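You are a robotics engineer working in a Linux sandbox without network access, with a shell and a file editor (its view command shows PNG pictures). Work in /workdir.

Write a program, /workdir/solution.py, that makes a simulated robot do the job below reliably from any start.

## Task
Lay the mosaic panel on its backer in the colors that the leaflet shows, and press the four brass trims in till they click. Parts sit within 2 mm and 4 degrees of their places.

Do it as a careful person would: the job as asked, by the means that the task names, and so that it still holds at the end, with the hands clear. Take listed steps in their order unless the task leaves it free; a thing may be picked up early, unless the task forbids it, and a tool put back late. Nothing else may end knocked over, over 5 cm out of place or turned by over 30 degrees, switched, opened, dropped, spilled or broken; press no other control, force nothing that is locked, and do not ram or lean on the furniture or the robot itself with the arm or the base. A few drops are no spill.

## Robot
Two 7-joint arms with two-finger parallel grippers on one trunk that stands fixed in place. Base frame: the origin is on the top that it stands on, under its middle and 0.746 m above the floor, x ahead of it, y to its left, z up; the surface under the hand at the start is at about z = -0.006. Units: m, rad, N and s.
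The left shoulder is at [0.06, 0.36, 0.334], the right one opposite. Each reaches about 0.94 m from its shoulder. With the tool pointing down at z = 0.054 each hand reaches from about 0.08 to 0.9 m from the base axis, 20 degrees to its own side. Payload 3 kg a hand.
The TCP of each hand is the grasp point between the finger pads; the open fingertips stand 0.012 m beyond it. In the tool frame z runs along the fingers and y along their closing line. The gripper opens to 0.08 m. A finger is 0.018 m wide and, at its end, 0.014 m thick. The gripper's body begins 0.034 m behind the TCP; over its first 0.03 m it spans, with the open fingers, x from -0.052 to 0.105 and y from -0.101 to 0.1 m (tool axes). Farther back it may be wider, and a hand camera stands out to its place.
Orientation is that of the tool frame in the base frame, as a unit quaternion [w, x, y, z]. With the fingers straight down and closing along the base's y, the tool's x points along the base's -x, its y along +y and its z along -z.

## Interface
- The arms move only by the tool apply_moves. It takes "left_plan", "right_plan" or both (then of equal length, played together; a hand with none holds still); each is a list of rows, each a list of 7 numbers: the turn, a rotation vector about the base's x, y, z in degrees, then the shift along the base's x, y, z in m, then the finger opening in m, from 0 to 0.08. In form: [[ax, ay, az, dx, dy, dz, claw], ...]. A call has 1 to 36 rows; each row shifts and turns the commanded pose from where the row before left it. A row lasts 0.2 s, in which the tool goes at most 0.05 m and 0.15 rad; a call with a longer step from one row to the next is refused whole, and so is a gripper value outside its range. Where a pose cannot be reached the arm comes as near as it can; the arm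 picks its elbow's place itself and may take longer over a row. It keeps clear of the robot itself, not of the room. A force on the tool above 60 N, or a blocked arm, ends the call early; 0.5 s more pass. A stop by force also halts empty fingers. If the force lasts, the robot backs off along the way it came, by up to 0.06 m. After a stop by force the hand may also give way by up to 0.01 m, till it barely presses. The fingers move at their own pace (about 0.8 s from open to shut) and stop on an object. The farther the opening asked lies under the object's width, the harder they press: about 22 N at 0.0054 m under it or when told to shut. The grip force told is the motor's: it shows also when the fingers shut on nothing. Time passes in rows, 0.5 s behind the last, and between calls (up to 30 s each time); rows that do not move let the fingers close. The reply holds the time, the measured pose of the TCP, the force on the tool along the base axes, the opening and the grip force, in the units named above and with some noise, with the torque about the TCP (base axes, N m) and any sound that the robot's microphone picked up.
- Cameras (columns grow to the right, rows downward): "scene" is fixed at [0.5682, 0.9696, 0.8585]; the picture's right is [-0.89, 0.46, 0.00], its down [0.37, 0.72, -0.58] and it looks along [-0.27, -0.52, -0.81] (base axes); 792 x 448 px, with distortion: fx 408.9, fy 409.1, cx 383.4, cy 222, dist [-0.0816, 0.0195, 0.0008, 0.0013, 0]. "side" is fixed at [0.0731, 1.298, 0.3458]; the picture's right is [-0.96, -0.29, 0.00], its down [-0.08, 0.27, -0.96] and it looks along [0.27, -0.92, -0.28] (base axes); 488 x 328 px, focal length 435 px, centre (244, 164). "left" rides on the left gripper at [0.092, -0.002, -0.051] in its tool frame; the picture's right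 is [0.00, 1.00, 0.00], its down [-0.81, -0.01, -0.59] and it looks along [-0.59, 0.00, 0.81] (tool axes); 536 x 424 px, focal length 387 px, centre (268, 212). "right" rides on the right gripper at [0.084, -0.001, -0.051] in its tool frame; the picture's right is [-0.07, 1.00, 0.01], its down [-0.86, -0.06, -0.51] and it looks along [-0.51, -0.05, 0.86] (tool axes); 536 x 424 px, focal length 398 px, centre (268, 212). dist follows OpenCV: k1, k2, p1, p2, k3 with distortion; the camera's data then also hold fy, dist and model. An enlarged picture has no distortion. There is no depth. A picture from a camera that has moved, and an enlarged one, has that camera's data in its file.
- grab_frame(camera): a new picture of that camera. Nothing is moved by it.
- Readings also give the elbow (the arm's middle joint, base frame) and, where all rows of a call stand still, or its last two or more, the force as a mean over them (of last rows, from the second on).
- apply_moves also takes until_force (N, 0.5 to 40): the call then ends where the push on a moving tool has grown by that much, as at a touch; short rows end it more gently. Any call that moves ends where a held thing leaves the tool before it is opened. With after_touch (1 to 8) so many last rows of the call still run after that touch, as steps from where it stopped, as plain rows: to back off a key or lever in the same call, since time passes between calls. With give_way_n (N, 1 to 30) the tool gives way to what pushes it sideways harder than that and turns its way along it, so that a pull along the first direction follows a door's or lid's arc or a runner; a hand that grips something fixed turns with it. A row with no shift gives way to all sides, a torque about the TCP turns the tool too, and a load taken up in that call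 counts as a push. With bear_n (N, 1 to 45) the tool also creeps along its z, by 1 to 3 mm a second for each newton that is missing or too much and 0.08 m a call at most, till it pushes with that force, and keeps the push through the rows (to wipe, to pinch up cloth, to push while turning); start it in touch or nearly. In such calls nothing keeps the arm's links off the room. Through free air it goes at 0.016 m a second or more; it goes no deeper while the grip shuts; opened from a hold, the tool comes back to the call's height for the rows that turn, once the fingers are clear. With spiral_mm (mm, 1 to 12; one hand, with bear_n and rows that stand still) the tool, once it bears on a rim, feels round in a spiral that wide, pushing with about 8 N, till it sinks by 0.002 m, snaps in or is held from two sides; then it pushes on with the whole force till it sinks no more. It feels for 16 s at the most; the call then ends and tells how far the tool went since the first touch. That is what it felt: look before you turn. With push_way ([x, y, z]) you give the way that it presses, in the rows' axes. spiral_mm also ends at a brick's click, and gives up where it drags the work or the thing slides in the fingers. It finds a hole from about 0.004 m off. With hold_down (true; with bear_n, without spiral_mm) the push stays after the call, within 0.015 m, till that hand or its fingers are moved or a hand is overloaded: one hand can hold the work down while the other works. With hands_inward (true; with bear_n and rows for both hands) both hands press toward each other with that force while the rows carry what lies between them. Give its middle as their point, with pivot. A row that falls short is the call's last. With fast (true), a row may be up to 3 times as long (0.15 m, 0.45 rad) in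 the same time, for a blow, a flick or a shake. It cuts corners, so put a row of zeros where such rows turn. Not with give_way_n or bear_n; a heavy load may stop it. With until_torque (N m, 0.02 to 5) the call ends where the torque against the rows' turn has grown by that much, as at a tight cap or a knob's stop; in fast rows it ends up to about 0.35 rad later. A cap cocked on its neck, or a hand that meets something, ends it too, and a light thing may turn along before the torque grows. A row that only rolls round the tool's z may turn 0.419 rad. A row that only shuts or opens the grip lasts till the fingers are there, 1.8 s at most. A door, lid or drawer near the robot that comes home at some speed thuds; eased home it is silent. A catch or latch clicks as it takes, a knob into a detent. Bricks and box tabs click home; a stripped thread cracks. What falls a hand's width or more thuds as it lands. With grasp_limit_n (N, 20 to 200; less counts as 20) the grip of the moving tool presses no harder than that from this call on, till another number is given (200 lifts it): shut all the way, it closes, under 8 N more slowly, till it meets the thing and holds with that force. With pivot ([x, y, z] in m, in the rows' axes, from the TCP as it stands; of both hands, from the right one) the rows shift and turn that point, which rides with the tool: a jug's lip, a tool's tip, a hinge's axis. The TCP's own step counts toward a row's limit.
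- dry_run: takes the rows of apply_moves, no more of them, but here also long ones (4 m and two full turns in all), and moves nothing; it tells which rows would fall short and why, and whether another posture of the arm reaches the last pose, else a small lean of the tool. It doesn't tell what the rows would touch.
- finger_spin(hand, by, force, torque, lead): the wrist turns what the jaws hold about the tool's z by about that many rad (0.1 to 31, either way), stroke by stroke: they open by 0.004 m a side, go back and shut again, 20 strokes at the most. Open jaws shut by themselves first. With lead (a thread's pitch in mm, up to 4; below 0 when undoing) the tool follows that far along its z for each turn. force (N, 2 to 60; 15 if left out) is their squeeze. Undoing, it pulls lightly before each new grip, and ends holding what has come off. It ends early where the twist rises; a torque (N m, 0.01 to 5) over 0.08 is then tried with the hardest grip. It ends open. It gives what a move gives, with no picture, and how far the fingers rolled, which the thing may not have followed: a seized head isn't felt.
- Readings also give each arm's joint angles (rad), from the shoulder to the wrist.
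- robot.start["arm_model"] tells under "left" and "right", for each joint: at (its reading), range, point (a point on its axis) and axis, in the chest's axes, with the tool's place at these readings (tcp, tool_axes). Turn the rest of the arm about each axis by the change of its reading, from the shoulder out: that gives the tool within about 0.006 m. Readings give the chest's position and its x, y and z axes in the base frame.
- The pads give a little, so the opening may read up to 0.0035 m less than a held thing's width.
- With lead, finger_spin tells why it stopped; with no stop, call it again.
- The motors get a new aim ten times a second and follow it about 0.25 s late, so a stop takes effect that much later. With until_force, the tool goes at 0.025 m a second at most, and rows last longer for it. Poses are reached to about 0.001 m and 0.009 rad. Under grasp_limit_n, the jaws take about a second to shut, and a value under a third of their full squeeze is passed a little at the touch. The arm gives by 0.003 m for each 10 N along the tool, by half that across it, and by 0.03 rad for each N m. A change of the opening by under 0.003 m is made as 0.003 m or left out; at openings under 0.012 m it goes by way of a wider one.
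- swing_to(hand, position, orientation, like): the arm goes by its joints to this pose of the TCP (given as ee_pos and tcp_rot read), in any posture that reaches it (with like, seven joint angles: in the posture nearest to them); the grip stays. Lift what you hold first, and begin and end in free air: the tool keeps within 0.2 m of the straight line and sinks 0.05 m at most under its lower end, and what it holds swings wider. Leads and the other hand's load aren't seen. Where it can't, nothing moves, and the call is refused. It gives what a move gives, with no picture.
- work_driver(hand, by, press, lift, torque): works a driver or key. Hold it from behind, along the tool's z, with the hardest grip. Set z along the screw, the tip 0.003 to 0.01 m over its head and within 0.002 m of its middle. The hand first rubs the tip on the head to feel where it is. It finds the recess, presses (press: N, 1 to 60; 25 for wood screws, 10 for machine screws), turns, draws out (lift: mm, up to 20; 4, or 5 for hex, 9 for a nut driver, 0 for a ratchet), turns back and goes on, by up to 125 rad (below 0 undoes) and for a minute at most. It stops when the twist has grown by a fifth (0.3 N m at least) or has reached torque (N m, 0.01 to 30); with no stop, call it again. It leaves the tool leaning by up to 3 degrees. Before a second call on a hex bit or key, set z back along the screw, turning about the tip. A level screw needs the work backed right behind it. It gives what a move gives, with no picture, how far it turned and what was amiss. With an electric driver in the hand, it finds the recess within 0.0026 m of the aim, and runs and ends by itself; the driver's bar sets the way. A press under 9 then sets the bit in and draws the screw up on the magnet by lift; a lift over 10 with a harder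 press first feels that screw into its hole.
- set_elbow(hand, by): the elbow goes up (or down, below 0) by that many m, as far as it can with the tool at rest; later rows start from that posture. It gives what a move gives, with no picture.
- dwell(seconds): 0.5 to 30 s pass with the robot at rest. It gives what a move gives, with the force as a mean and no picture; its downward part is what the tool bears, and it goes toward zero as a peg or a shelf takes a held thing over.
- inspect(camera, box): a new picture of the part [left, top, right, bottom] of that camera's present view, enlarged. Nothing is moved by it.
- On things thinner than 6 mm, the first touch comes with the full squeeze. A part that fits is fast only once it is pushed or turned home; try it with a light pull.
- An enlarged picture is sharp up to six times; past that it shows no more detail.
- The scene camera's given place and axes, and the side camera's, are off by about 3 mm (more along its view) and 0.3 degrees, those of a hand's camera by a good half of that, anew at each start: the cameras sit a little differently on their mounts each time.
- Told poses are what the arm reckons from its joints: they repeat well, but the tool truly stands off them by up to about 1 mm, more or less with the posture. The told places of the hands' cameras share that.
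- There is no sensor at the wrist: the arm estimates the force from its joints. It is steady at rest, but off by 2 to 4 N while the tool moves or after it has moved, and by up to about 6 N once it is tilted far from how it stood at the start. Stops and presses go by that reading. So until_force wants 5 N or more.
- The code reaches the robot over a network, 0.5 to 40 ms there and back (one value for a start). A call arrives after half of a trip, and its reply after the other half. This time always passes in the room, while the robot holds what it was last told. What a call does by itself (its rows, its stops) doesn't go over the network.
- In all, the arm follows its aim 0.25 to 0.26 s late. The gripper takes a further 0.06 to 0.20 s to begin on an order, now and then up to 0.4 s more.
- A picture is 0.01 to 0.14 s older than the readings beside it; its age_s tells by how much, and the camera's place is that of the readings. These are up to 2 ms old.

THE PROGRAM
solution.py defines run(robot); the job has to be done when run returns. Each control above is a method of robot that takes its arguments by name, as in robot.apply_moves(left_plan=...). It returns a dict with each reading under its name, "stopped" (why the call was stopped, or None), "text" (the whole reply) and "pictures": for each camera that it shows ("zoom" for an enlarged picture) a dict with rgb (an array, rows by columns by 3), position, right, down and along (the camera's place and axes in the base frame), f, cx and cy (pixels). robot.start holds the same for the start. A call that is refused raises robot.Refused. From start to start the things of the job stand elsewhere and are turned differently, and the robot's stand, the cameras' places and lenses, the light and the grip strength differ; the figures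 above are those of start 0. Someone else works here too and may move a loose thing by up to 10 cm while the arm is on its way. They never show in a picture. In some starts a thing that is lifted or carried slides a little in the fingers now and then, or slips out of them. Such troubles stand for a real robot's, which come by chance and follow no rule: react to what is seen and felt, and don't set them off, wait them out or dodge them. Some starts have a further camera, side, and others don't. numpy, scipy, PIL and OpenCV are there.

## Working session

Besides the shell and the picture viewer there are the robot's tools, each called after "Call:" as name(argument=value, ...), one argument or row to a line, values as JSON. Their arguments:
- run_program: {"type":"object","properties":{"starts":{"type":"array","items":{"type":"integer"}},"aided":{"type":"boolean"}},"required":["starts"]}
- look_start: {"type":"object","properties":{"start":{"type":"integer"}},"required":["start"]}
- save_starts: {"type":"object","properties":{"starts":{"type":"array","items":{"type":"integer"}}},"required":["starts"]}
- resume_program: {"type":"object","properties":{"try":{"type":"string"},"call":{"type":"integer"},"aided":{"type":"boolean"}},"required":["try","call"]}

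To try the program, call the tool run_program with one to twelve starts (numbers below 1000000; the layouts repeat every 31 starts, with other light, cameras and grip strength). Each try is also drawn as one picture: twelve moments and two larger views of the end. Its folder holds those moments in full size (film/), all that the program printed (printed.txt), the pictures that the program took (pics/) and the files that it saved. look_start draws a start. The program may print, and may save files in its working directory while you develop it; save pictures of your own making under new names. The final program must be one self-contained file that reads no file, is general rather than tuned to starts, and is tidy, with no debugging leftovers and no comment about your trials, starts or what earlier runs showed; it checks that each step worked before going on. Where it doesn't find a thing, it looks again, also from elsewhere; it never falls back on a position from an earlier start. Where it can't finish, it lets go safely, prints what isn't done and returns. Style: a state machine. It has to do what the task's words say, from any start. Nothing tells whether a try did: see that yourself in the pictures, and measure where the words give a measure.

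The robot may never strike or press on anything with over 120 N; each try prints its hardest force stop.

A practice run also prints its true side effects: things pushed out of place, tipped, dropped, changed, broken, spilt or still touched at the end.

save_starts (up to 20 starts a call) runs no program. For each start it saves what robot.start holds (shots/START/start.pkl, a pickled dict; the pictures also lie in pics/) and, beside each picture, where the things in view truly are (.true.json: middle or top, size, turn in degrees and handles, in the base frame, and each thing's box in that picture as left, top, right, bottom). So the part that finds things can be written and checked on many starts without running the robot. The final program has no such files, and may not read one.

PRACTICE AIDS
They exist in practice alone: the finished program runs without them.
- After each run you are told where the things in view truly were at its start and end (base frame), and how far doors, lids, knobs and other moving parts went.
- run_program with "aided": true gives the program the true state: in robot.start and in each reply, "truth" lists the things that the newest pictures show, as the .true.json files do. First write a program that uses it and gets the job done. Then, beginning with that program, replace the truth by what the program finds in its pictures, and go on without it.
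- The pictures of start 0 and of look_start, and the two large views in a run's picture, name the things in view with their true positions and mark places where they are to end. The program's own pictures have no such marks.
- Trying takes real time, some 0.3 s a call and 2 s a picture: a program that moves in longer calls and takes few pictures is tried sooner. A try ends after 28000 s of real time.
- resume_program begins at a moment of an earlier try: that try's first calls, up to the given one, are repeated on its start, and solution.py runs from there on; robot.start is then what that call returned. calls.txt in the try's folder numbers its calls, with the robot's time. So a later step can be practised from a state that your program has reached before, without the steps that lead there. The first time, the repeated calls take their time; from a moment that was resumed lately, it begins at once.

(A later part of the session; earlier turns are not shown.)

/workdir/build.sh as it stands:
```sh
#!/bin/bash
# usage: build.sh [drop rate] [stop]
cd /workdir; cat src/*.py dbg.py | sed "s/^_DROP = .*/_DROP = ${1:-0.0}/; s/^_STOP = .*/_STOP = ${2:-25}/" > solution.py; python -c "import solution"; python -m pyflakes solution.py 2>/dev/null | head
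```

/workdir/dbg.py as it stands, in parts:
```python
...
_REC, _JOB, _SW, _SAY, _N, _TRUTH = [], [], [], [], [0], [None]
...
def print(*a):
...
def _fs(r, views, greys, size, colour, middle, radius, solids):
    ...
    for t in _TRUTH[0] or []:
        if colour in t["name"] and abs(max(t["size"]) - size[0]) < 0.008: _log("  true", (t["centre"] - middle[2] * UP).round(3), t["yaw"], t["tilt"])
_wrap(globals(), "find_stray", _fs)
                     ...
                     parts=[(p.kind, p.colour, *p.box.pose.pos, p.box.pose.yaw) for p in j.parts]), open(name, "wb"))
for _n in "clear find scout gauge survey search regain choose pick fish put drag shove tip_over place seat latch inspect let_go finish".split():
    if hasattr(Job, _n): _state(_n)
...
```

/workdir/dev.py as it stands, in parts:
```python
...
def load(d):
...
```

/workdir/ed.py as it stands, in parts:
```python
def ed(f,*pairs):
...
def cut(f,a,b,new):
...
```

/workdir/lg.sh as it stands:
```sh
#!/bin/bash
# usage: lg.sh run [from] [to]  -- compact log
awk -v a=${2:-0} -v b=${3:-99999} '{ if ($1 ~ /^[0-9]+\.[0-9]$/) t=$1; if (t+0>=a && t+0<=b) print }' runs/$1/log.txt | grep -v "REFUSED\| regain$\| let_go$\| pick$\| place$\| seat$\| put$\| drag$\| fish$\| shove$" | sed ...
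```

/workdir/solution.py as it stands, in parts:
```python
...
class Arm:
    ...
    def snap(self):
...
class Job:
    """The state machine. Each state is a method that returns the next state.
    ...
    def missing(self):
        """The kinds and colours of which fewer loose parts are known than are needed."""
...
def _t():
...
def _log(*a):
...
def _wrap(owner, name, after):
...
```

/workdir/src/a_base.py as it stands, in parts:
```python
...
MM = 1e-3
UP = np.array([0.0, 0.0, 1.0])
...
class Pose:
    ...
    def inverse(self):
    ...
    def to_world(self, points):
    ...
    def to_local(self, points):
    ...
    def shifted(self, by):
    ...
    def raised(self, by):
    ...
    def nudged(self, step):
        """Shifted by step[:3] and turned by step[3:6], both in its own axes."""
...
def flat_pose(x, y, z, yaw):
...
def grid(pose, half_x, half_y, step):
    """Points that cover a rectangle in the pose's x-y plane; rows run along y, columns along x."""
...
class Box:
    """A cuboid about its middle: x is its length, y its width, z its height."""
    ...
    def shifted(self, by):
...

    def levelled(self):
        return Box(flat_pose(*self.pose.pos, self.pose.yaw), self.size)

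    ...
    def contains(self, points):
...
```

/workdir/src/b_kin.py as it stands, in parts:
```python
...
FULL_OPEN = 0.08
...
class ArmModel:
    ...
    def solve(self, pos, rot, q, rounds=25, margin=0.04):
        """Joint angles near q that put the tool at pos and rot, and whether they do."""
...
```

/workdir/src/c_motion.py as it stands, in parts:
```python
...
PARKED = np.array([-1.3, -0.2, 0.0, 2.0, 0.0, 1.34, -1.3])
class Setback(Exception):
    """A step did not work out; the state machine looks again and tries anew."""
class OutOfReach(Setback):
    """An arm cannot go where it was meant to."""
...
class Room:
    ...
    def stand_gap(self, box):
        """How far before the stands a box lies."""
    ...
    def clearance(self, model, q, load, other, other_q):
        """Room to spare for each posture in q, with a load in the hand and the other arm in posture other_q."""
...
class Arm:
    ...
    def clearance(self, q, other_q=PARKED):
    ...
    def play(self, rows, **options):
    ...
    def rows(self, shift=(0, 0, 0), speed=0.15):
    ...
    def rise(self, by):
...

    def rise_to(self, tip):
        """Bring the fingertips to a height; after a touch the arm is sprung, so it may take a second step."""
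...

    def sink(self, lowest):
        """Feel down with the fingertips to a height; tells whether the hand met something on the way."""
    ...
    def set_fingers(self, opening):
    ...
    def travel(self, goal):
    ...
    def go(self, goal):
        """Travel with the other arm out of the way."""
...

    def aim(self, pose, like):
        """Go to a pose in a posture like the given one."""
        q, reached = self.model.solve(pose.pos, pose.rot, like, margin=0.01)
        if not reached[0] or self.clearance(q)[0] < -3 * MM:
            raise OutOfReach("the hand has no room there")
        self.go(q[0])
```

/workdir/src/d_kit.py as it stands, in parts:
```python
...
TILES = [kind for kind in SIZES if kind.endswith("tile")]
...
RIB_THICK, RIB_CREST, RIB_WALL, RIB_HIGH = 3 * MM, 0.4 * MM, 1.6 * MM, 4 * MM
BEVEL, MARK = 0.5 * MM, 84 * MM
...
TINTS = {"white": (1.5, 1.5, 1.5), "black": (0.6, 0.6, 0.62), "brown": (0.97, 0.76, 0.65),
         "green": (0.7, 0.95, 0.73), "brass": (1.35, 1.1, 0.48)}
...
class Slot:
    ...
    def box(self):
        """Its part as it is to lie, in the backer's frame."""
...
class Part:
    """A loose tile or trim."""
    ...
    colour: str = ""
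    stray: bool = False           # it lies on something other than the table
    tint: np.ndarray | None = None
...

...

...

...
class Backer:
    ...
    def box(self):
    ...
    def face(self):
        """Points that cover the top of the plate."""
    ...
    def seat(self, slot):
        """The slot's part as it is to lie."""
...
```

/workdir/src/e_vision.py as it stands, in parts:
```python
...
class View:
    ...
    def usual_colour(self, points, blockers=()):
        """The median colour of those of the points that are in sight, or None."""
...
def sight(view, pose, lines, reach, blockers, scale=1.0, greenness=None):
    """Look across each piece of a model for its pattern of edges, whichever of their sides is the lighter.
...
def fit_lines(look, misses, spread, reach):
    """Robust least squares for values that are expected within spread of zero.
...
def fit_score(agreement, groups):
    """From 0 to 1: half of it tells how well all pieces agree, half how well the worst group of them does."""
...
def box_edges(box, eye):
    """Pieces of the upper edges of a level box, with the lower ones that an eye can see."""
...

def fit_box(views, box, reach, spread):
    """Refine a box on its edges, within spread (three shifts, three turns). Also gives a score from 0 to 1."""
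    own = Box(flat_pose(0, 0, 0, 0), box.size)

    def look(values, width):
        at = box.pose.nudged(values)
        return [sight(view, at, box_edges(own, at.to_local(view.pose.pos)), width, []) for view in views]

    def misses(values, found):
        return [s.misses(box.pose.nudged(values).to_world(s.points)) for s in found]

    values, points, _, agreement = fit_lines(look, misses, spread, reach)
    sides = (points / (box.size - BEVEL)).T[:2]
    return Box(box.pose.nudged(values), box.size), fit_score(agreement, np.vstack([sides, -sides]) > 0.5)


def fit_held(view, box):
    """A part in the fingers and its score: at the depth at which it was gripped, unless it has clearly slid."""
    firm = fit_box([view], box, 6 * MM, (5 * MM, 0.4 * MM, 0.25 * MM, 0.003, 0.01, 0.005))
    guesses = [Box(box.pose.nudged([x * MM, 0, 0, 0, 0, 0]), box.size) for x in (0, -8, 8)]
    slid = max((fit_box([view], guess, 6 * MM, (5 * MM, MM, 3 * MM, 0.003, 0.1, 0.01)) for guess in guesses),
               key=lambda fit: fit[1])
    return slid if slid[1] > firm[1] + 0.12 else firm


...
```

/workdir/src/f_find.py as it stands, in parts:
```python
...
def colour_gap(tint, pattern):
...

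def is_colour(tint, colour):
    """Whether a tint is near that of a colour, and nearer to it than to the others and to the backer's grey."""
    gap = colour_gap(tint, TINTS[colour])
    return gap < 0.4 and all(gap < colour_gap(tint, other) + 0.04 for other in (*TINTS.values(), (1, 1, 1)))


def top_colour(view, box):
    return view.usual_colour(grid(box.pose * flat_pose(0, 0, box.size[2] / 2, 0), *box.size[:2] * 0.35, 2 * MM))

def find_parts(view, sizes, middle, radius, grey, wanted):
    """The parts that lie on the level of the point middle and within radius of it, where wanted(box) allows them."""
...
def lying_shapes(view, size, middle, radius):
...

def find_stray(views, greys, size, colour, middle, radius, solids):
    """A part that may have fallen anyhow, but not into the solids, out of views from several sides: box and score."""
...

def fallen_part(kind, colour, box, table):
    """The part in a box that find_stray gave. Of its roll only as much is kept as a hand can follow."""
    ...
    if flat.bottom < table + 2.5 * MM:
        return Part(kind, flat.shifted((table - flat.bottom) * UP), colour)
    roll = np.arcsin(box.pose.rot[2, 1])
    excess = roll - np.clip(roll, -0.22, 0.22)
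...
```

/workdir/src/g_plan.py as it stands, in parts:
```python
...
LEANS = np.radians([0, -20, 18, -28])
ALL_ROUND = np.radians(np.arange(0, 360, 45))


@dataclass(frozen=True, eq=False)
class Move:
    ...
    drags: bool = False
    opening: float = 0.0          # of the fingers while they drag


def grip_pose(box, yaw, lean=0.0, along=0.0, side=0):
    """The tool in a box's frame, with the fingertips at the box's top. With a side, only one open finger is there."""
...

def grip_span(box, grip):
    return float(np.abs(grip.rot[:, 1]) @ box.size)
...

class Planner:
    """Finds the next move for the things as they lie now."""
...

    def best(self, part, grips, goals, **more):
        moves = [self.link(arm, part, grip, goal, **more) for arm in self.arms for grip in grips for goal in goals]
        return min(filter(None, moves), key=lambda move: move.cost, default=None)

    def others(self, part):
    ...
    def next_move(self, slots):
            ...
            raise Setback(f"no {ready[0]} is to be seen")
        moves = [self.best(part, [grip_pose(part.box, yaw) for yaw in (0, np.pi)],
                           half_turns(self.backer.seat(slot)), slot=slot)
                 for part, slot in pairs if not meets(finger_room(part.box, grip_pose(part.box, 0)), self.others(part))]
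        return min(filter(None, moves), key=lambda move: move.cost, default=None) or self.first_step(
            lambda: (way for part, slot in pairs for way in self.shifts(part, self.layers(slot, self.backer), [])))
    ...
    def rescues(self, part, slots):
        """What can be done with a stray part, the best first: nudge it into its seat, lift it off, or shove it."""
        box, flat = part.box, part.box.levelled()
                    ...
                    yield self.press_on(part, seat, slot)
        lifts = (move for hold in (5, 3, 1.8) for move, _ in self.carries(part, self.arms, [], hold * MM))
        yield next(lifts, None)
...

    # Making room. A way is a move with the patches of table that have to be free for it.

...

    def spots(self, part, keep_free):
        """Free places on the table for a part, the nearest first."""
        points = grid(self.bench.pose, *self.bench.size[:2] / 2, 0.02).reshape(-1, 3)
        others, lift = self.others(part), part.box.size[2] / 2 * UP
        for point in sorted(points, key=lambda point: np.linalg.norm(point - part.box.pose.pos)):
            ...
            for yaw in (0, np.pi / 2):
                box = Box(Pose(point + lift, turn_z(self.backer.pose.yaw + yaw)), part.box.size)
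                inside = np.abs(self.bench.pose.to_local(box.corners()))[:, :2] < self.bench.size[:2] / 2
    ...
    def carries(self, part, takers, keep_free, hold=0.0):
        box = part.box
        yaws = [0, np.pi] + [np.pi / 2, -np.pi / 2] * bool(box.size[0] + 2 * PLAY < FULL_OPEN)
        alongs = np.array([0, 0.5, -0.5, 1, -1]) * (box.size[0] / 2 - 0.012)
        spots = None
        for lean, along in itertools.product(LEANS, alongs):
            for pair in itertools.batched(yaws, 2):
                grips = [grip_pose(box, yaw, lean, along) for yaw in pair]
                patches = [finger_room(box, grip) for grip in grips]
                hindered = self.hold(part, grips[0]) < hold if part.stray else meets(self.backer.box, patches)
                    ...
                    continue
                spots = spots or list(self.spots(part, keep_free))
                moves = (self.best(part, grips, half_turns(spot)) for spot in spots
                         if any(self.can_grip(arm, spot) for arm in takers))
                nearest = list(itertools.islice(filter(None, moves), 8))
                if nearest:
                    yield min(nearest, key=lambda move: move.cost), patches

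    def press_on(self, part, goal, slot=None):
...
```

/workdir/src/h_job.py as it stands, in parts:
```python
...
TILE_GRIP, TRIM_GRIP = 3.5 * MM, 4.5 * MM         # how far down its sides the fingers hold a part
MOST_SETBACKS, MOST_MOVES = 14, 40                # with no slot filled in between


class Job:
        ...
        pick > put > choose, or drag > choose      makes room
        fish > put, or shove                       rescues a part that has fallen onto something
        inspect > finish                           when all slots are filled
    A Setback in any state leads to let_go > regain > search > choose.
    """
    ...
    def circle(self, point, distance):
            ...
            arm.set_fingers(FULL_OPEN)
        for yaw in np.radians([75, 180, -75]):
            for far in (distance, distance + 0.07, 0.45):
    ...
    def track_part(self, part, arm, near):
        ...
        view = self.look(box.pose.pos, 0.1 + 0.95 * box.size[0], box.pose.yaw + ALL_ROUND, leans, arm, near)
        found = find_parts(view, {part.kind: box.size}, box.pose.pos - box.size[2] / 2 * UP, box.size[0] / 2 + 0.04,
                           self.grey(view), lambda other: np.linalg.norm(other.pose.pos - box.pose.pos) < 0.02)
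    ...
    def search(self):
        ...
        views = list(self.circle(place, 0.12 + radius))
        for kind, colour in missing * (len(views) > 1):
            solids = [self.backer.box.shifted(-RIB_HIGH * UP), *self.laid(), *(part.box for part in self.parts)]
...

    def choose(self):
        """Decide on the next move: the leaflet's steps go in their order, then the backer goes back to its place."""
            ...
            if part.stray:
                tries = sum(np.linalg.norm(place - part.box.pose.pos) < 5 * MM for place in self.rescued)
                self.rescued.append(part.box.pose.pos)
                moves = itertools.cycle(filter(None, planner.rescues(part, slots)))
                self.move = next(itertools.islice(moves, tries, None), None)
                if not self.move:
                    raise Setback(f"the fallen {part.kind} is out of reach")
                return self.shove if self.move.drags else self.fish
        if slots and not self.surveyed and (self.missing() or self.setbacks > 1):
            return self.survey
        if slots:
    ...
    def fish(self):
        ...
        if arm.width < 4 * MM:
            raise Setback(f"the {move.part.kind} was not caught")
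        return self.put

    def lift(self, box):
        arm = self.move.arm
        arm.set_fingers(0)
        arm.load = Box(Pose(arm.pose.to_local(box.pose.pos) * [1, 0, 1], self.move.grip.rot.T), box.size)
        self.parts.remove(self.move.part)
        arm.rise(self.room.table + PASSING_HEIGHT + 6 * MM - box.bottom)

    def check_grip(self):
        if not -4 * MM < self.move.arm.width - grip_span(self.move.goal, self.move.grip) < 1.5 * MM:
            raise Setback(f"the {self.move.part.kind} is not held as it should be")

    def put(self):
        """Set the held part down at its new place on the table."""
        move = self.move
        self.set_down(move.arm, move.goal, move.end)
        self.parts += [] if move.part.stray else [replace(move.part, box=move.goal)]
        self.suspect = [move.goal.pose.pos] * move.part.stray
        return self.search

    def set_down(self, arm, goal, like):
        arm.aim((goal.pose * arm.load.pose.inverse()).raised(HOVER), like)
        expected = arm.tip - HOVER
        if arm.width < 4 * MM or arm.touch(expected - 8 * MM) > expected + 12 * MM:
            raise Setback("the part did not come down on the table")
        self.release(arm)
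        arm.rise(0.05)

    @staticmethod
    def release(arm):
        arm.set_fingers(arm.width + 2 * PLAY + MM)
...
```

```bash
cd /workdir && cat ed.py && python - <<'E'
from ed import *
cut('e_vision','def fit_box(','def fit_held(','''def fit_box(views, box, reach, spread):
    """Refine a box on its edges, within spread (three shifts, three turns). Also gives a score from 0 to 1.

    Several views may differ a little on where it lies.
    """
    own, slack = Box(flat_pose(0, 0, 0, 0), box.size), [0.4 * MM] * 2 * len(views) * (len(views) > 1)

    def pose(values, view):
        x, y = values[6:].reshape(-1, 2)[views.index(view)] if slack else (0, 0)
        return box.pose.nudged(values).shifted([x, y, 0])

    def look(values, width):
        poses = [(view, pose(values, view)) for view in views]
        return [sight(view, at, box_edges(own, at.to_local(view.pose.pos)), width, []) for view, at in poses]

    def misses(values, found):
        return [s.misses(pose(values, s.view).to_world(s.points)) for s in found]

    values, points, _, agreement = fit_lines(look, misses, [*spread, *slack], reach)
    sides = (points / (box.size - BEVEL)).T[:2]
    return Box(box.pose.nudged(values), box.size), fit_score(agreement, np.vstack([sides, -sides]) > 0.5)


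''') if 0 else None
import inspect; print(inspect.signature(cut))
E
```

```text
def ed(f,*pairs):
    f='/workdir/'+f; s=open(f).read()
    for a,b in zip(pairs[::2],pairs[1::2]):
        assert s.count(a)==1,(s.count(a),a)
        s=s.replace(a,b)
    open(f,'w').write(s)
def cut(f,a,b,new):
    f='/workdir/'+f; s=open(f).read(); assert s.count(a)==1,(s.count(a),a)
    i=s.index(a); j=s.index(b,i+1) if b else len(s)
    open(f,'w').write(s[:i]+new+s[j:])
(f, a, b, new)
```

```bash
cd /workdir && python - <<'E'
from ed import *
cut('src/e_vision.py','def fit_box(','def fit_held(','''def fit_box(views, box, reach, spread):
    """Refine a box on its edges, within spread (three shifts, three turns). Also gives a score from 0 to 1.

    Several views may differ a little on where it lies.
    """
    own, slack = Box(flat_pose(0, 0, 0, 0), box.size), [0.4 * MM] * 2 * len(views) if len(views) > 1 else []

    def pose(values, view):
        x, y = values[6:].reshape(-1, 2)[views.index(view)] if slack else (0, 0)
        return box.pose.nudged(values).shifted([x, y, 0])

    def look(values, width):
        poses = [(view, pose(values, view)) for view in views]
        return [sight(view, at, box_edges(own, at.to_local(view.pose.pos)), width, []) for view, at in poses]

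    def misses(values, found):
        return [s.misses(pose(values, s.view).to_world(s.points)) for s in found]

    values, points, _, agreement = fit_lines(look, misses, [*spread, *slack], reach)
    sides = (points / (box.size - BEVEL)).T[:2]
    return Box(box.pose.nudged(values), box.size), fit_score(agreement, np.vstack([sides, -sides]) > 0.5)


''')
cut('src/f_find.py','def find_stray(','def fallen_part(','''def can_rest(box, solids, table, slack):
    """Whether a box lies on the table or on one of the solids: neither in them nor in the air, give or take slack."""
    def sunk(by):
        points = grid(box.pose * flat_pose(0, 0, -box.size[2] / 2, 0), *box.size[:2] / 2 - 3 * MM, 3 * MM) - by * UP
        return points[..., 2].min() < table or any(solid.contains(points).any() for solid in solids)

    return not sunk(-slack) and (sunk(RIB_HIGH) or sunk(RIB_HIGH + slack))


def find_stray(views, greys, size, colour, middle, radius, seats, possible):
    """A part that may have fallen anyhow, even into one of the seats, out of views from several sides.

    Gives its box and a score; possible(box, slack) tells where a part can lie.
    """
    def likely(box, slack):
        tints = [tint / grey for view, grey in zip(views, greys) if (tint := top_colour(view, box)) is not None]
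        return tints and is_colour(min(tints, key=sum), colour) and possible(box, slack)

    def fit(guess, reach):
        box, score = fit_box(views, guess, reach, (5 * MM, 5 * MM, 6 * MM, 0.3, 0.01 / size[0], 0.1))
        return box, score - 0.4 * max(0.0, box.pose.tilt - 0.1)

    guesses = sorted((guess for view in views for guess in lying_shapes(view, size, middle, radius)),
                     key=lambda guess: -guess[0])
    fits = [fit(box, 6 * MM) for box in itertools.islice((box for _, box in guesses if likely(box, 9 * MM)), 40)]
    fits += [fit(seat, 3 * MM) for seat in seats if np.linalg.norm(seat.pose.pos - middle) < radius]
    return max((found for found in fits if likely(found[0], 3 * MM)), key=lambda found: found[1], default=(None, 0))


''')
E
export OMP_NUM_THREADS=1 OPENBLAS_NUM_THREADS=1; time python t42.py 028 | cut -c1-330
```

```text
pos [0.33, 0.44, 0.6, 0.72, 0.72, 0.74, 0.75, 0.75, 0.75, 0.77, 0.78, 0.78, 0.82, 0.84, 0.84, 0.84, 0.85, 0.86, 0.88, 0.88, 0.89, 0.89, 0.9, 0.9, 0.9, 0.91, 0.91, 0.91, 0.91, 0.92, 0.92, 0.92, 0.93, 0.93, 0.93, 0.93, 0.93, 0.94, 0.94, 0.94, 0.94, 0.94, 0.95, 0.95, 0.95, 0.95, 0.95, 0.95, 0.95, 0.96, 0.96, 0.96, 0.96, 0.96, 0.96,
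err [0.2, 0.3, 0.3, 0.4, 0.5, 0.6, 0.6, 0.6, 0.7, 0.7, 0.7, 0.7, 0.7, 0.8, 0.8, 0.8, 0.8, 0.8, 0.9, 0.9, 0.9, 1.0, 1.0, 1.0, 1.1, 1.1, 1.1, 1.1, 1.1, 1.2, 1.2, 1.2, 1.3, 1.3, 1.3, 1.3, 1.3, 1.3, 1.3, 1.3, 1.4, 1.5, 1.5, 1.5, 1.5, 1.5, 1.5, 1.5, 1.5, 1.6, 1.6, 1.6, 1.8, 1.8, 1.9, 1.9, 1.9, 1.9, 1.9, 1.9, 2.0, 2.1, 2.2, 2.3, 2.3, 
neg [0, 0, 0, 0, 0, 0.13, 0.3, 0.4, 0.4, 0.41, 0.42, 0.43, 0.44, 0.46, 0.48, 0.54, 0.55, 0.59, 0.69, 0.96]
brass [0, 0, 0.95, 0.96, 0.96, 0.96, 0.97]
cpu 2.4242424242424243
start0 52 brown 67 True 0.72 1.9 1 0 9 3
start2 72 black 98 True 0.75 6.1 2 0 10 3
start3 46 black 51 True 0.9 4.0 0 0 11 3
start3 102 green 104 True 0.97 2.8 2 2 11 3
start4 40 black 46 True 0.33 85.2 26 0 22 3
start4 56 black 46 True 0.72 1.8 6 0 10 2
start4 86 black 46 True 0.44 92.1 3 0 22 2
start4 90 black 46 True 0.6 3.7 10 0 10 2
start5 56 brown 93 True 0.74 1.3 1 0 9 3
N start1 46 brown 72 False 0.96 None 1 None 10 2
N start2 88 black 98 False 0.69 None 2 None 10 3
N start2 94 black 98 False 0.59 None 3 None 23 2
real	2m8.442s
user	3m53.390s
sys	0m0.831s
```

```bash
cd /workdir && python - <<'E'
from ed import *
ed('src/e_vision.py','[0.4 * MM] * 2 * len(views)','[0.15 * MM] * 2 * len(views)')
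cut('src/f_find.py','def is_colour(','def top_colour(','''def is_colour(tint, colour):
    """Whether a tint is nearer to a colour than to the others. Only black, with its gloss, may look like the backer."""
    gap, rivals = colour_gap(tint, TINTS[colour]), [*TINTS.values()] + [(1, 1, 1)] * (colour != "black")
    return gap < 0.4 and all(gap < colour_gap(tint, rival) + 0.04 for rival in rivals)


''')
E
export OMP_NUM_THREADS=1 OPENBLAS_NUM_THREADS=1; time python t42.py 028 | cut -c1-250
```

```text
pos [0.51, 0.69, 0.72, 0.74, 0.75, 0.75, 0.75, 0.76, 0.77, 0.78, 0.78, 0.78, 0.81, 0.82, 0.83, 0.84, 0.84, 0.85, 0.85, 0.85, 0.85, 0.86, 0.87, 0.88, 0.89, 0.89, 0.9, 0.9, 0.9, 0.9, 0.91, 0.91, 0.92, 0.92, 0.92, 0.92, 0.93, 0.93, 0.93, 0.93, 0.93, 0.9
err [0.2, 0.3, 0.3, 0.3, 0.4, 0.4, 0.4, 0.4, 0.5, 0.5, 0.5, 0.6, 0.6, 0.6, 0.6, 0.6, 0.6, 0.6, 0.6, 0.6, 0.7, 0.7, 0.7, 0.7, 0.7, 0.7, 0.8, 0.8, 0.9, 0.9, 0.9, 0.9, 0.9, 1.0, 1.0, 1.0, 1.0, 1.0, 1.0, 1.1, 1.1, 1.1, 1.2, 1.2, 1.2, 1.2, 1.2, 1.3, 1.3, 
neg [0, 0, 0, 0, 0, 0.12, 0.15, 0.33, 0.34, 0.36, 0.36, 0.39, 0.41, 0.41, 0.44, 0.48, 0.48, 0.6, 0.68, 0.96]
brass [0, 0, 0.95, 0.96, 0.96, 0.96, 0.96]
cpu 2.292929292929293
start0 33 brown 67 True 0.69 2.0 1 0 9 3
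start0 52 brown 67 True 0.51 2.7 1 0 9 3
start2 72 black 98 True 0.78 129.1 2 0 10 3
start4 106 black 46 True 0.72 1.9 7 0 10 2
start5 347 white 69 True 0.74 1.8 8 90 22 1
N start1 46 brown 72 False 0.96 None 1 None 10 2
N start2 88 black 98 False 0.68 None 3 None 10 3
N start2 106 black 98 False 0.6 None 8 None 10 3
real	2m1.565s
user	3m41.111s
sys	0m0.675s
```

```bash
cd /workdir && python - <<'E'
from ed import *
ed('src/e_vision.py','[0.15 * MM] * 2 * len(views)','[0.2 * MM] * 2 * len(views)')
cut('src/f_find.py','def is_colour(','def top_colour(','''def is_colour(tint, colour):
    """Whether a tint is near that of a colour, and nearer to it than to the others and to the backer's grey."""
    gap = colour_gap(tint, TINTS[colour])
    return gap < 0.4 and all(gap < colour_gap(tint, other) + 0.04 for other in (*TINTS.values(), (1, 1, 1)))


''')
ed('src/f_find.py','def find_parts(','''def flank_colour(view, box):
    """The colour of the long side of a box that faces the camera, or None."""
    _, y, z = box.pose.to_local(view.pose.pos)
    points = np.linspace([-0.4, np.sign(y) / 2, 0.15], [0.4, np.sign(y) / 2, 0.15], 20) * box.size
    return view.usual_colour(box.pose.to_world(points)) if abs(y) > 0.25 * z else None


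def find_parts(''','''    def likely(box, slack):
        tints = [tint / grey for view, grey in zip(views, greys) if (tint := top_colour(view, box)) is not None]
''','''    faces = [top_colour] + [flank_colour] * (colour == "black")      # a glossy black top can look just like the backer

    def likely(box, slack):
        tints = [seen / grey for view, grey in zip(views, greys) for face in faces
                 if (seen := face(view, box)) is not None]
''')
E
export OMP_NUM_THREADS=1 OPENBLAS_NUM_THREADS=1; time python t42.py 028_start2 028_start4 028_start3 | cut -c1-250; sed -n 60,120p src/b_kin.py; cat tplan.py mock.py
```

```text
pos [0.71, 0.73, 0.75, 0.77, 0.81, 0.82, 0.84, 0.84, 0.84, 0.85, 0.85, 0.85, 0.86, 0.87, 0.88, 0.89, 0.9, 0.92, 0.92, 0.93, 0.93, 0.94, 0.94, 0.94, 0.94, 0.95, 0.95, 0.95, 0.96, 0.96, 0.96, 0.96, 0.96, 0.96, 0.97, 0.97, 0.97, 0.97, 0.97, 0.97]
err [0.3, 0.3, 0.4, 0.5, 0.6, 0.6, 0.6, 0.6, 0.6, 0.7, 0.7, 0.8, 0.8, 0.9, 1.0, 1.0, 1.0, 1.0, 1.0, 1.0, 1.1, 1.1, 1.2, 1.2, 1.3, 1.3, 1.4, 1.4, 1.5, 1.5, 1.5, 1.8, 1.8, 1.8, 1.8, 1.8, 1.9, 1.9, 2.2, 6.0]
neg [0.32, 0.37, 0.46, 0.46, 0.58, 0.76]
brass [0.96, 0.96, 0.96]
cpu 2.2244897959183674
start2 72 black 98 True 0.73 6.0 2 0 10 3
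start4 106 black 46 True 0.71 1.9 7 0 10 2
N start2 88 black 98 False 0.76 None 3 None 10 2
N start2 106 black 98 False 0.58 None 8 None 10 3
        for _ in range(rounds):
            points, axes, at, facing = self.forward(q)
            error = np.c_[pos - at, 0.3 * turn_vector(rot @ facing.transpose(0, 2, 1))]
            reached = np.abs(error).max(1) < 2e-4
            if reached.all():
                break
            jac = np.concatenate([np.cross(axes, at[:, None] - points), 0.3 * axes], 2)
            for _ in range(2):
                gram = jac.transpose(0, 2, 1) @ jac + 1e-4 * np.eye(6)
                step = (jac @ np.linalg.solve(gram, error[..., None]))[..., 0]
                stuck = ((q <= self.low + margin) & (step < 0)) | ((q >= self.high - margin) & (step > 0))
                jac[stuck] = 0
            step *= 0.4 / np.maximum(0.4, np.abs(step).max(1, keepdims=True))
            q = np.clip(q + step, self.low + margin, self.high - margin)
        return q, reached

    def postures(self, pose):
        """The postures that reach a pose: elbow up, elbow swung out, and forearm rolled over for close work."""
        if np.linalg.norm((pose.pos - self.shoulder)[:2]) > 0.95:
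            return np.zeros((0, 7))
        bearing = self.sense * np.arctan2(*(pose.pos - self.shoulder)[1::-1])
        middle = (self.low[6] + self.high[6]) / 2
        seeds = np.array([[bearing - 0.8 * s, 0.3 - 0.7 * abs(s), s, 2.2 + 0.4 * abs(s), 0.8 * s, 0.6, middle]
                          for s in (0, -0.6, 0.6, -1.3, 1.3)]
                         + [[bearing + 0.3 * np.sin(s), 0.3, 0.15 * s, 2.8, s, -0.1, middle]
                            for s in (-2.6, -2.0, -1.3, 1.3, 2.0, 2.6)])
        _, axes, _, rot = self.forward(seeds)
        seeds[:, 6] += wrap(pose.yaw - np.arctan2(rot[:, 1, 0], rot[:, 0, 0])) * np.sign(axes[:, 6, 2])
        q, reached = self.solve(pose.pos, pose.rot, seeds)
        return q[reached]

    def strain(self, q):
        """How awkward postures are: twisted, stretched out or near the ends of the joints."""
        q = np.atleast_2d(q)
        slack = np.minimum(q - self.low, self.high - q)
        return (q[:, 2] ** 2 + 0.25 * q[:, 4] ** 2 + (np.clip(1 - slack / 0.25, 0, 1) ** 2).sum(1)
                + 2 * np.clip(1.2 - q[:, 3], 0, None))

    def balls(self, q, load):
        """Centres and radii of balls that cover the arm, then the hand; fingertips and load have no radius."""
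        p, a, pos, rot = self.forward(q)
        forearm = p[:, 4] + a[:, 4] * np.sum((p[:, 3] - p[:, 4]) * a[:, 4], 1, keepdims=True) * 0.8
        links = ((p[:, 0] - 0.072 * a[:, 1], p[:, 0] + 0.072 * a[:, 1], 3, 0.064),
                 (p[:, 0], p[:, 2], 5, 0.064),
                 (p[:, 3] - 0.058 * a[:, 3], p[:, 3] + 0.058 * a[:, 3], 3, 0.06),
                 (forearm, p[:, 4], 6, 0.06),
                 (p[:, 4] - 0.075 * a[:, 5], p[:, 4] + 0.075 * a[:, 5], 2, 0.066))
        centres = [np.linspace(start, end, n, axis=1) for start, end, n, _ in links]
        hand = np.vstack([HAND_BALLS, np.pad(load.corners(), ((0, 0), (0, 1)))]) if load else HAND_BALLS
        radii = np.concatenate([[r] * n for _, _, n, r in links] + [hand[:, 3]])
        return np.concatenate(centres + [pos[:, None] + hand[:, :3] @ rot.transpose(0, 2, 1)], 1), radii

    def foot_balls(self):
        """Balls (x, y, z, radius) that cover the arm's fixed column and the space that the robot keeps round it."""
        foot = np.array([[0, 0, 0.02, 0.11], [-0.06, 0, 0.02, 0.128], [0, 0, 0.07, 0.108], [0, 0, 0.12, 0.104],
                         [0, 0, 0.17, 0.098], [0, 0, 0.22, 0.09], [0, 0, 0.28, 0.095]])
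        return foot + [*self.shoulder[:2], 0, 0]


from dev import *
L=pickle.load(open('lay.pkl','rb'))
for f in sorted(glob.glob('runs/*/lay.pkl')): L[int(f.split('start')[1].split('/')[0])%31]=pickle.load(open(f,'rb'))
def world(i):
    l=L[i]; A=arms(i if i<21 else 0); room=A[0].room; room.foot_y,room.foot_x=l['foot']; b=Backer(flat_pose(*l['backer'][:4]),l['backer'][4]); room.table=b.pose.pos[2]; room.middle=b.pose.pos[1]
    P=[Part(p[0],Box(flat_pose(*p[2:]),SIZES[p[0]]*b.scale),p[1]) for p in l['parts']]
    return A,b,P,Box(flat_pose(0.37,b.pose.pos[1]+0.03,room.table,0),np.array([0.5,0.8,0]))
def sim(A,b,P,bench,verbose=True):
    S=make_slots(ROWS0); b0=b; n=0; T=time.time()
    for k in range(70):
        o=[s for s in S if not s.filled]
        if not o: break
        t=time.time()
        try: m=Planner(A,b,[],P,bench).next_move([s for s in o if s.step==o[0].step])
        except Setback as e: print('  FAIL',[str(s) for s in o if s.step==o[0].step],e,'%.1fs'%(time.time()-t)); break
        box=m.part.box if m.part else b.box
        if not m.slot:
            n+=1
            if verbose: print('  step',o[0].step,m.arm.name,'drag' if m.drags else 'carry',m.part and (m.part.colour+' '+m.part.kind),box.pose.pos[:2].round(3),(m.goal.pose.pos-box.pose.pos)[:2].round(3),'lean %.0f along %.3f cost %.1f %.1fs'%(np.degrees(m.grip.tilt),m.grip.to_world(TIP*UP)[0],m.cost,time.time()-t))
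        if m.slot: m.slot.filled=True; P.remove(m.part)
        elif m.part: m.part.box=m.goal
        else: b=Backer(b.pose.shifted(m.goal.pose.pos-box.pose.pos),b.scale)
    print('  extra',n,'left',len(o),'%.0fs'%(time.time()-T))
if __name__=='__main__':
  for i in (map(int,sys.argv[1:]) if sys.argv[1:] else sorted(L)):
    w=world(i); print(i,w[1].pose.pos,'gap %.3f'%w[0][0].room.stand_gap(w[1].box),len(w[2])); sim(*w)
from dev import *
class Mock:
    class Refused(Exception): pass
    def __init__(s,i):
        s.start=Stub(i).start; s.r=dict(s.start); s.m={a.name:a.model for a in arms(i)}
    def put(s,h,q):
        p=s.m[h].pose_at(q); x,y,z,w=Rotation.from_matrix(p.rot).as_quat(); s.r=dict(s.r)
        s.r.update({h+'_joint angles':q,h+'_ee_pos':p.pos,h+'_tcp_rot':[w,x,y,z],'stopped':None}); return s.r
    def swing_to(s,hand,like,**k): return s.put(hand,np.array(like))
    def apply_moves(s,**k):
        h='left' if 'left_plan' in k else 'right'; q=np.array(s.r[h+'_joint angles'])
        for r in k[h+'_plan']:
            p=s.m[h].pose_at(q); g=p.pos+r[3:6]; g[2]=max(g[2],0.01); q=s.m[h].solve(g,turn(np.radians(r[:3]))@p.rot,q)[0][0]
        return s.put(h,q)
    def grab_frame(s,camera,**k): return dict(pictures={camera:s.start['pictures'][camera],'zoom':s.start['pictures'][camera]})
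    inspect=grab_frame
if __name__=='__main__':
    exec(open(sys.argv[1]).read()); import os; os.chdir('/tmp'); run(Mock(int(sys.argv[2])))
real	1m22.335s
user	1m52.395s
sys	0m0.370s
```

```bash
cd /workdir && python - <<'E'
from ed import *
ed('src/g_plan.py','''    opening: float = 0.0          # of the fingers while they drag
''','''    opening: float = 0.0          # of the fingers while they drag
    tips: bool = False            # the fingers tip the part over, toward the goal
    then: "Move | None" = None    # the other arm takes the part over at the goal
''','''def grip_span(''','''def square_grips(box, along=0.0):
    return [grip_pose(box, yaw, along=along) for yaw in (0, np.pi)]


def grip_span(''','''        moves = [self.best(part, [grip_pose(part.box, yaw) for yaw in (0, np.pi)],
                           half_turns(self.backer.seat(slot)), slot=slot)
''','''        moves = [self.best(part, square_grips(part.box), half_turns(self.backer.seat(slot)), slot=slot)
''','''    def best(self, part, grips, goals, **more):
        moves = [self.link(arm, part, grip, goal, **more) for arm in self.arms for grip in grips for goal in goals]
        return min(filter(None, moves), key=lambda move: move.cost, default=None)
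''','''    def links(self, arms, part, grips, goals, **more):
        return filter(None, (self.link(arm, part, grip, goal, **more)
                             for goal in goals for arm in arms for grip in grips))

    def best(self, part, grips, goals, **more):
        return easiest(self.links(self.arms, part, grips, goals, **more))
''','''        return min(filter(None, moves), key=lambda move: move.cost, default=None) or self.first_step(''','''        return easiest(moves) or self.first_step(''',
'''class Planner:''','''def easiest(moves):
    return min(filter(None, moves), key=lambda move: move.cost, default=None)


class Planner:''',
'''                nearest = list(itertools.islice(filter(None, moves), 8))
                if nearest:
                    yield min(nearest, key=lambda move: move.cost), patches
''','''                if move := easiest(itertools.islice(filter(None, moves), 8)):
                    yield move, patches
''','''        yaws = [0, np.pi] + [np.pi / 2, -np.pi / 2] * bool(box.size[0] + 2 * PLAY < FULL_OPEN)
''','','''            for pair in itertools.batched(yaws, 2):
                grips = [grip_pose(box, yaw, lean, along) for yaw in pair]
''','''            by_the_ends = along == 0 and box.size[0] + 2 * PLAY < FULL_OPEN
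            for yaw in (0, np.pi / 2) if by_the_ends else (0,):
                grips = [grip_pose(box, way, lean, along) for way in (yaw, yaw + np.pi)]
''','''the best first: nudge it into its seat, lift it off, or shove it."""''','''the best first: nudge it home, right it, lift it off, or shove it."""''',
'''        lifts = (move for hold''','''        if part.on_side and box.bottom < self.room.table + MM:
            yield easiest(self.tippings(part) if part.kind in TILES else self.hand_overs(part))
        lifts = (move for hold''',
'''    # Making room.''','''    def tippings(self, part):
        """Moves that tip a tile from its edge onto its face."""
        for side in (-1, 1):
            goal = part.box.rolled(side).shifted(side * 0.02 * part.box.pose.rot[:, 1])
            if not meets(goal, self.others(part), PLAY) and self.hold(part, grip_pose(part.box, 0)) > 9 * MM:
                for move in self.links(self.arms, part, square_grips(part.box), [part.box], tips=True):
                    yield replace(move, goal=goal)

    def hand_overs(self, part):
        """Moves that right a trim: one hand holds it up, the other takes it by its other two faces."""
        box, along = part.box, min(part.box.size[0] / 2 - 0.01, 0.055)
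        spots = list(itertools.islice(self.spots(part, [], box.rolled(1).size), 0, 90, 9))
        for end, side, heading in itertools.product((-1, 1), (-1, 1), ALL_ROUND):
            held = Box(flat_pose(*MEETING_POINT, heading).nudged([0, 0, 0, side * np.pi / 4, 0, 0]), box.size)
            upright = replace(part, box=held.rolled(-side))
            grips = [grip for grip in square_grips(box, end * along) if self.hold(part, grip) > 9 * MM]
            for give in self.links(self.arms, part, grips, [held]):
                for take in self.links([give.arm.other], upright, square_grips(upright.box, -end * along),
                                       [way for spot in spots for way in half_turns(spot)]):
                    if take.arm.clearance(take.start, give.end)[0] > 0:
                        yield replace(give, then=take, cost=give.cost + take.cost)

    # Making room.''',
'''    def spots(self, part, keep_free):
        """Free places on the table for a part, the nearest first."""''','''    def spots(self, part, keep_free, size):
        """Free places on the table for a part, as boxes of that size, the nearest first."""''',
"part.box.size[2] / 2 * UP","size[2] / 2 * UP","yaw)), part.box.size)","yaw)), size)","self.spots(part, keep_free))","self.spots(part, keep_free, box.size))",
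'''ALL_ROUND = np.radians(np.arange(0, 360, 45))
''','''ALL_ROUND = np.radians(np.arange(0, 360, 45))
MEETING_POINT = (0.3, 0.0, 0.15)  # where one hand passes a part to the other
''')
ed('src/a_base.py','''    def levelled(self):''','''    def rolled(self, quarters):
        """The same cuboid with its axes turned by an odd number of quarter turns about its length."""
        return Box(self.pose.nudged([0, 0, 0, quarters * np.pi / 2, 0, 0]), self.size[[0, 2, 1]])

    def levelled(self):''')
ed('src/d_kit.py',"# it lies on something other than the table","# it lies on its side, or on something other than the table")
ed('src/f_find.py','''        return Part(kind, flat.shifted((table - flat.bottom) * UP), colour)
''','''        part = Part(kind, flat.shifted((table - flat.bottom) * UP), colour)
        return replace(part, stray=part.on_side)
''')
ed('src/c_motion.py','''    def aim(self, pose, like):
        """Go to a pose in a posture like the given one."""
        q, reached = self.model.solve(pose.pos, pose.rot, like, margin=0.01)
        if not reached[0] or self.clearance(q)[0] < -3 * MM:
            raise OutOfReach("the hand has no room there")
        self.go(q[0])
''','''    def posture(self, pose, like):
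        """The posture at a pose that is like the given one."""
        q, reached = self.model.solve(pose.pos, pose.rot, like, margin=0.01)
        if not reached[0] or self.clearance(q)[0] < -3 * MM:
            raise OutOfReach("the hand has no room there")
        return q[0]

    def aim(self, pose, like):
        self.go(self.posture(pose, like))
''','''    def rise_to(''','''    def advance(self, by):
        """Move along the fingers."""
        self.play(self.rows(by * self.pose.rot[:, 2], speed=0.05))

    def rise_to(''')
ed('src/h_job.py','''        for yaw in np.radians([75, 180, -75]):''','''        for yaw in np.radians([75, 180, -75]) + 0.4 * np.sin(2.4 * self.setbacks):''')
cut('src/h_job.py','''        for kind, colour in missing * (len(views) > 1):''','''    def choose(''','''        for kind, colour in missing if len(views) > 1 else []:
            seats = [self.backer.seat(slot) for slot in self.open_slots() if (slot.kind, slot.colour) == (kind, colour)]
            box, score = find_stray(views, list(map(self.grey, views)), sizes[kind], colour, place, radius,
                                    seats, self.may_lie)
            if score > 0.62:
                self.parts.append(fallen_part(kind, colour, box, self.room.table))
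        return self.search

    def may_lie(self, box, slack):
        """Whether a missing part can lie like this."""
        solids = [self.backer.box.shifted(-RIB_HIGH * UP), *self.laid(), *(part.box for part in self.parts)]
        return (self.room.stand_gap(box) > -0.015 and self.tries_at(box) < MOST_TRIES
                and can_rest(box, solids, self.room.table, slack))

    def tries_at(self, box):
        return sum(np.linalg.norm(place - box.pose.pos) < 5 * MM for place in self.rescued)

''')
cut('src/h_job.py','''                tries = sum(''','''        if slots and not self.surveyed''','''                self.rescued.append(part.box.pose.pos)
                moves = itertools.cycle(filter(None, planner.rescues(part, slots)))
                self.move = next(itertools.islice(moves, self.tries_at(part.box) - 1, None), None)
                if not self.move:
                    self.parts.remove(part)
                    raise Setback(f"the fallen {part.kind} is out of reach")
                return self.shove if self.move.drags else self.tip_over if self.move.tips else self.fish
''')
ed('src/h_job.py','''was not caught")
        return self.put
''','''was not caught")
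        return self.hand_over if move.then else self.put

    def hand_over(self):
        """Pass the held trim to the other hand."""
        give, take = self.move, self.move.then
        giver, taker, box = give.arm, take.arm, take.part.box
        giver.aim(give.goal.pose * giver.load.pose.inverse(), give.end)
        self.check_grip()
        taker.set_fingers(0.035)
        taker.travel(taker.posture(box.pose * take.grip * flat_pose(0, 0, -0.05, 0), take.start))
        taker.advance(0.05 + 0.75 * box.size[2])
        taker.set_fingers(0)
        self.release(giver)
        giver.advance(-0.07)
        self.move, taker.load = take, Box(taker.pose.inverse() * box.pose, box.size)
        self.check_grip()
        return self.put

    def tip_over(self):
        """Tip a tile from its edge onto its face. The finger strokes upward, so that the tile does not slide."""
        move, arm, box = self.move, self.move.arm, self.move.part.box
        arm.set_fingers(grip_span(box, move.grip) + 3 * PLAY)
        arm.aim((box.pose * move.grip).raised(HOVER), move.start)
        if arm.sink(box.top - 9 * MM):
            raise Setback("something lies under the fingers")
        arm.play(arm.rows(1.7 * (move.goal.pose.pos - box.pose.pos) + 0.017 * UP, speed=0.03))
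        arm.rise(0.04)
        self.parts.remove(move.part)
        self.suspect = [move.goal.pose.pos]
        return self.search
''','''MOST_SETBACKS, MOST_MOVES = 14, 40                # with no slot filled in between
''','''MOST_SETBACKS, MOST_MOVES = 14, 40                # with no slot filled in between
MOST_TRIES = 5                                    # at a stray part that does not move
''','''        fish > put, or shove                       rescues a part that has fallen onto something
''','''        fish > put, or shove                       rescues a part that has fallen onto something
        fish > hand_over > put, or tip_over        rights a part that has fallen onto its side
''')
ed('dbg.py','radius, solids):','radius, seats, possible):\n    j = _JOB[0]; solids = [j.backer.box.shifted(-RIB_HIGH * UP), *j.laid(), *(part.box for part in j.parts)]','tip_over place','tip_over hand_over place',
 'and abs(max(t["size"]) - size[0]) < 0.008:','and abs(max(t["size"]) - size[0]) < 0.008 and np.linalg.norm(t["centre"] - middle) < 0.15:')
E
cat > t44.py <<'E'
from tplan import *
rng=np.random.default_rng(0)
for i in (0,1,2,3):
    A,b,P,bench=world(i)
    for a in A: a.reply=dict(a.reply); a.reply[a.name+'_joint angles']=PARKED
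    T=[p for p in P if 'trim' in p.kind]
    for p in T:
        q=fallen_part(p.kind,p.colour,Box(p.box.pose,p.box.size[[0,2,1]]),b.pose.pos[2]); t=time.time()
        pl=Planner(A,b,[],[q if x is p else x for x in T],bench); M=list(pl.hand_overs(q)); m=easiest(M)
        out=lambda m: bool(m.grip.rot[0,0]*m.grip.pos[0]>0)
        print(i,p.kind,p.box.pose.pos[:2].round(2),len(M),sum(out(x) and out(x.then) for x in M),m and (m.arm.name,round(float(m.cost),1),out(m),out(m.then),round(np.degrees(m.goal.pose.yaw)),round(float(m.then.arm.clearance(m.then.start,m.end)[0]),3)),'%.0fs'%(time.time()-t))
E
python t44.py; ./lg.sh 028_start2 0 300 | grep -B3 -A3 "no room"
```

```text
0 short trim [0.44 0.58] 0 0 None 1s
0 long trim [0.22 0.41] 0 0 None 0s
0 long trim [0.28 0.38] 480 120 ('left', 5.5, True, False, 0, 0.019) 3s
0 short trim [0.18 0.05] 648 162 ('right', 5.0, True, False, 180, 0.019) 3s
1 short trim [ 0.28 -0.45] 220 60 ('right', 4.9, False, True, 0, 0.019) 1s
1 long trim [ 0.24 -0.1 ] 1380 340 ('right', 4.3, False, False, 135, 0.009) 4s
1 short trim [ 0.22 -0.38] 35 20 ('right', 5.7, True, False, 135, 0.009) 1s
1 long trim [ 0.17 -0.03] 480 120 ('left', 4.7, False, False, 135, 0.019) 3s
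2 short trim [0.18 0.14] 1120 272 ('right', 4.9, True, False, 0, 0.019) 3s
2 long trim [0.23 0.42] 32 8 ('left', 5.8, False, True, 0, 0.019) 1s
2 short trim [0.39 0.12] 432 104 ('left', 4.9, True, False, 0, 0.019) 2s
2 long trim [0.18 0.4 ] 0 0 None 0s
3 short trim [0.2  0.18] 432 104 ('right', 5.1, True, False, 180, 0.019) 3s
3 short trim [0.4  0.16] 708 112 ('left', 4.9, False, True, 180, 0.019) 3s
3 long trim [0.27 0.45] 16 4 ('left', 6.7, False, True, 0, 0.019) 1s
3 long trim [0.19 0.46] 0 0 None 1s
```

```bash
cd /workdir && cat > dbg_side.py <<'E'

_TODO = ["short trim", "long trim", "long tile"]
_UPV = [None]
def _roll(m): return m.then.goal.pose.rot @ m.then.part.box.pose.rot.T @ m.goal.pose.rot @ m.part.box.pose.rot.T
_ho = Planner.hand_overs
def _ho2(pl, part):
    M = list(_ho(pl, part))
    F = [m for m in M if _UPV[0] is not None and (_roll(m) @ _UPV[0])[2] < -0.5]
    _log("hand_overs", len(M), "upside down", len(F))
    return F or M
Planner.hand_overs = _ho2
_choose = Job.choose
def choose(j):
    if j.slots[0].kind in TILES:
        j.slots = j.slots[15:] + j.slots[:15]
    if all(s.filled for s in j.slots[:4]): return j.finish
    if _TODO and not j.missing() and not any(p.stray for p in j.parts):
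        kind = _TODO.pop(0)
        pl = Planner(j.arms, j.backer, j.laid(), j.parts, j.bench)
        j.move = easiest(m for p in j.parts if p.kind == kind for m in _ho(pl, p))
        if j.move:
            j.move.part.stray = j.move.then.part.stray = True
            _UPV[0] = _roll(j.move) @ UP
            print("%6.1f FORCE" % _t(), kind, j.move.arm.name, j.move.part.box.pose.pos.round(3), [bool(m.grip.rot[0,0]*m.grip.pos[0]>0) for m in (j.move, j.move.then)])
            return j.fish
    return _choose(j)
Job.choose = choose
def _adv(r, arm, by):
    _log("advanced", arm.name, arm.pose.pos.round(4), "F", np.round(arm.reply[arm.name + "_ft_force"], 1), "w", arm.width, arm.reply["text"][:0])
    if by > 0:
        m = _JOB[0].move.then; _log("  wanted", (m.part.box.pose * m.grip * flat_pose(0, 0, 0.75 * m.part.box.size[2], 0)).pos.round(4)); arm.snap(); arm.other.snap()
_wrap(Arm, "advance", _adv)
E
./build.sh 0 8; cat dbg_side.py >> solution.py; python -c "import solution"; grep -B4 -A3 "no room" runs/028_start2/log.txt | cut -c1-140
```

```text
    #31 backer 0.92 d [ 0.7 -0.4  0.1] 0.02 deg
    touch 19.3 over table, 5.3 over lowest
 228.2 seat
    touch 22.4 over table, 4.5 over lowest
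choose: there is no room to get at the next part or its place
 233.2 let_go
 248.2 regain
    #32 backer 0.93 d [-0.4  0.2 -0. ] -0.06 deg
```

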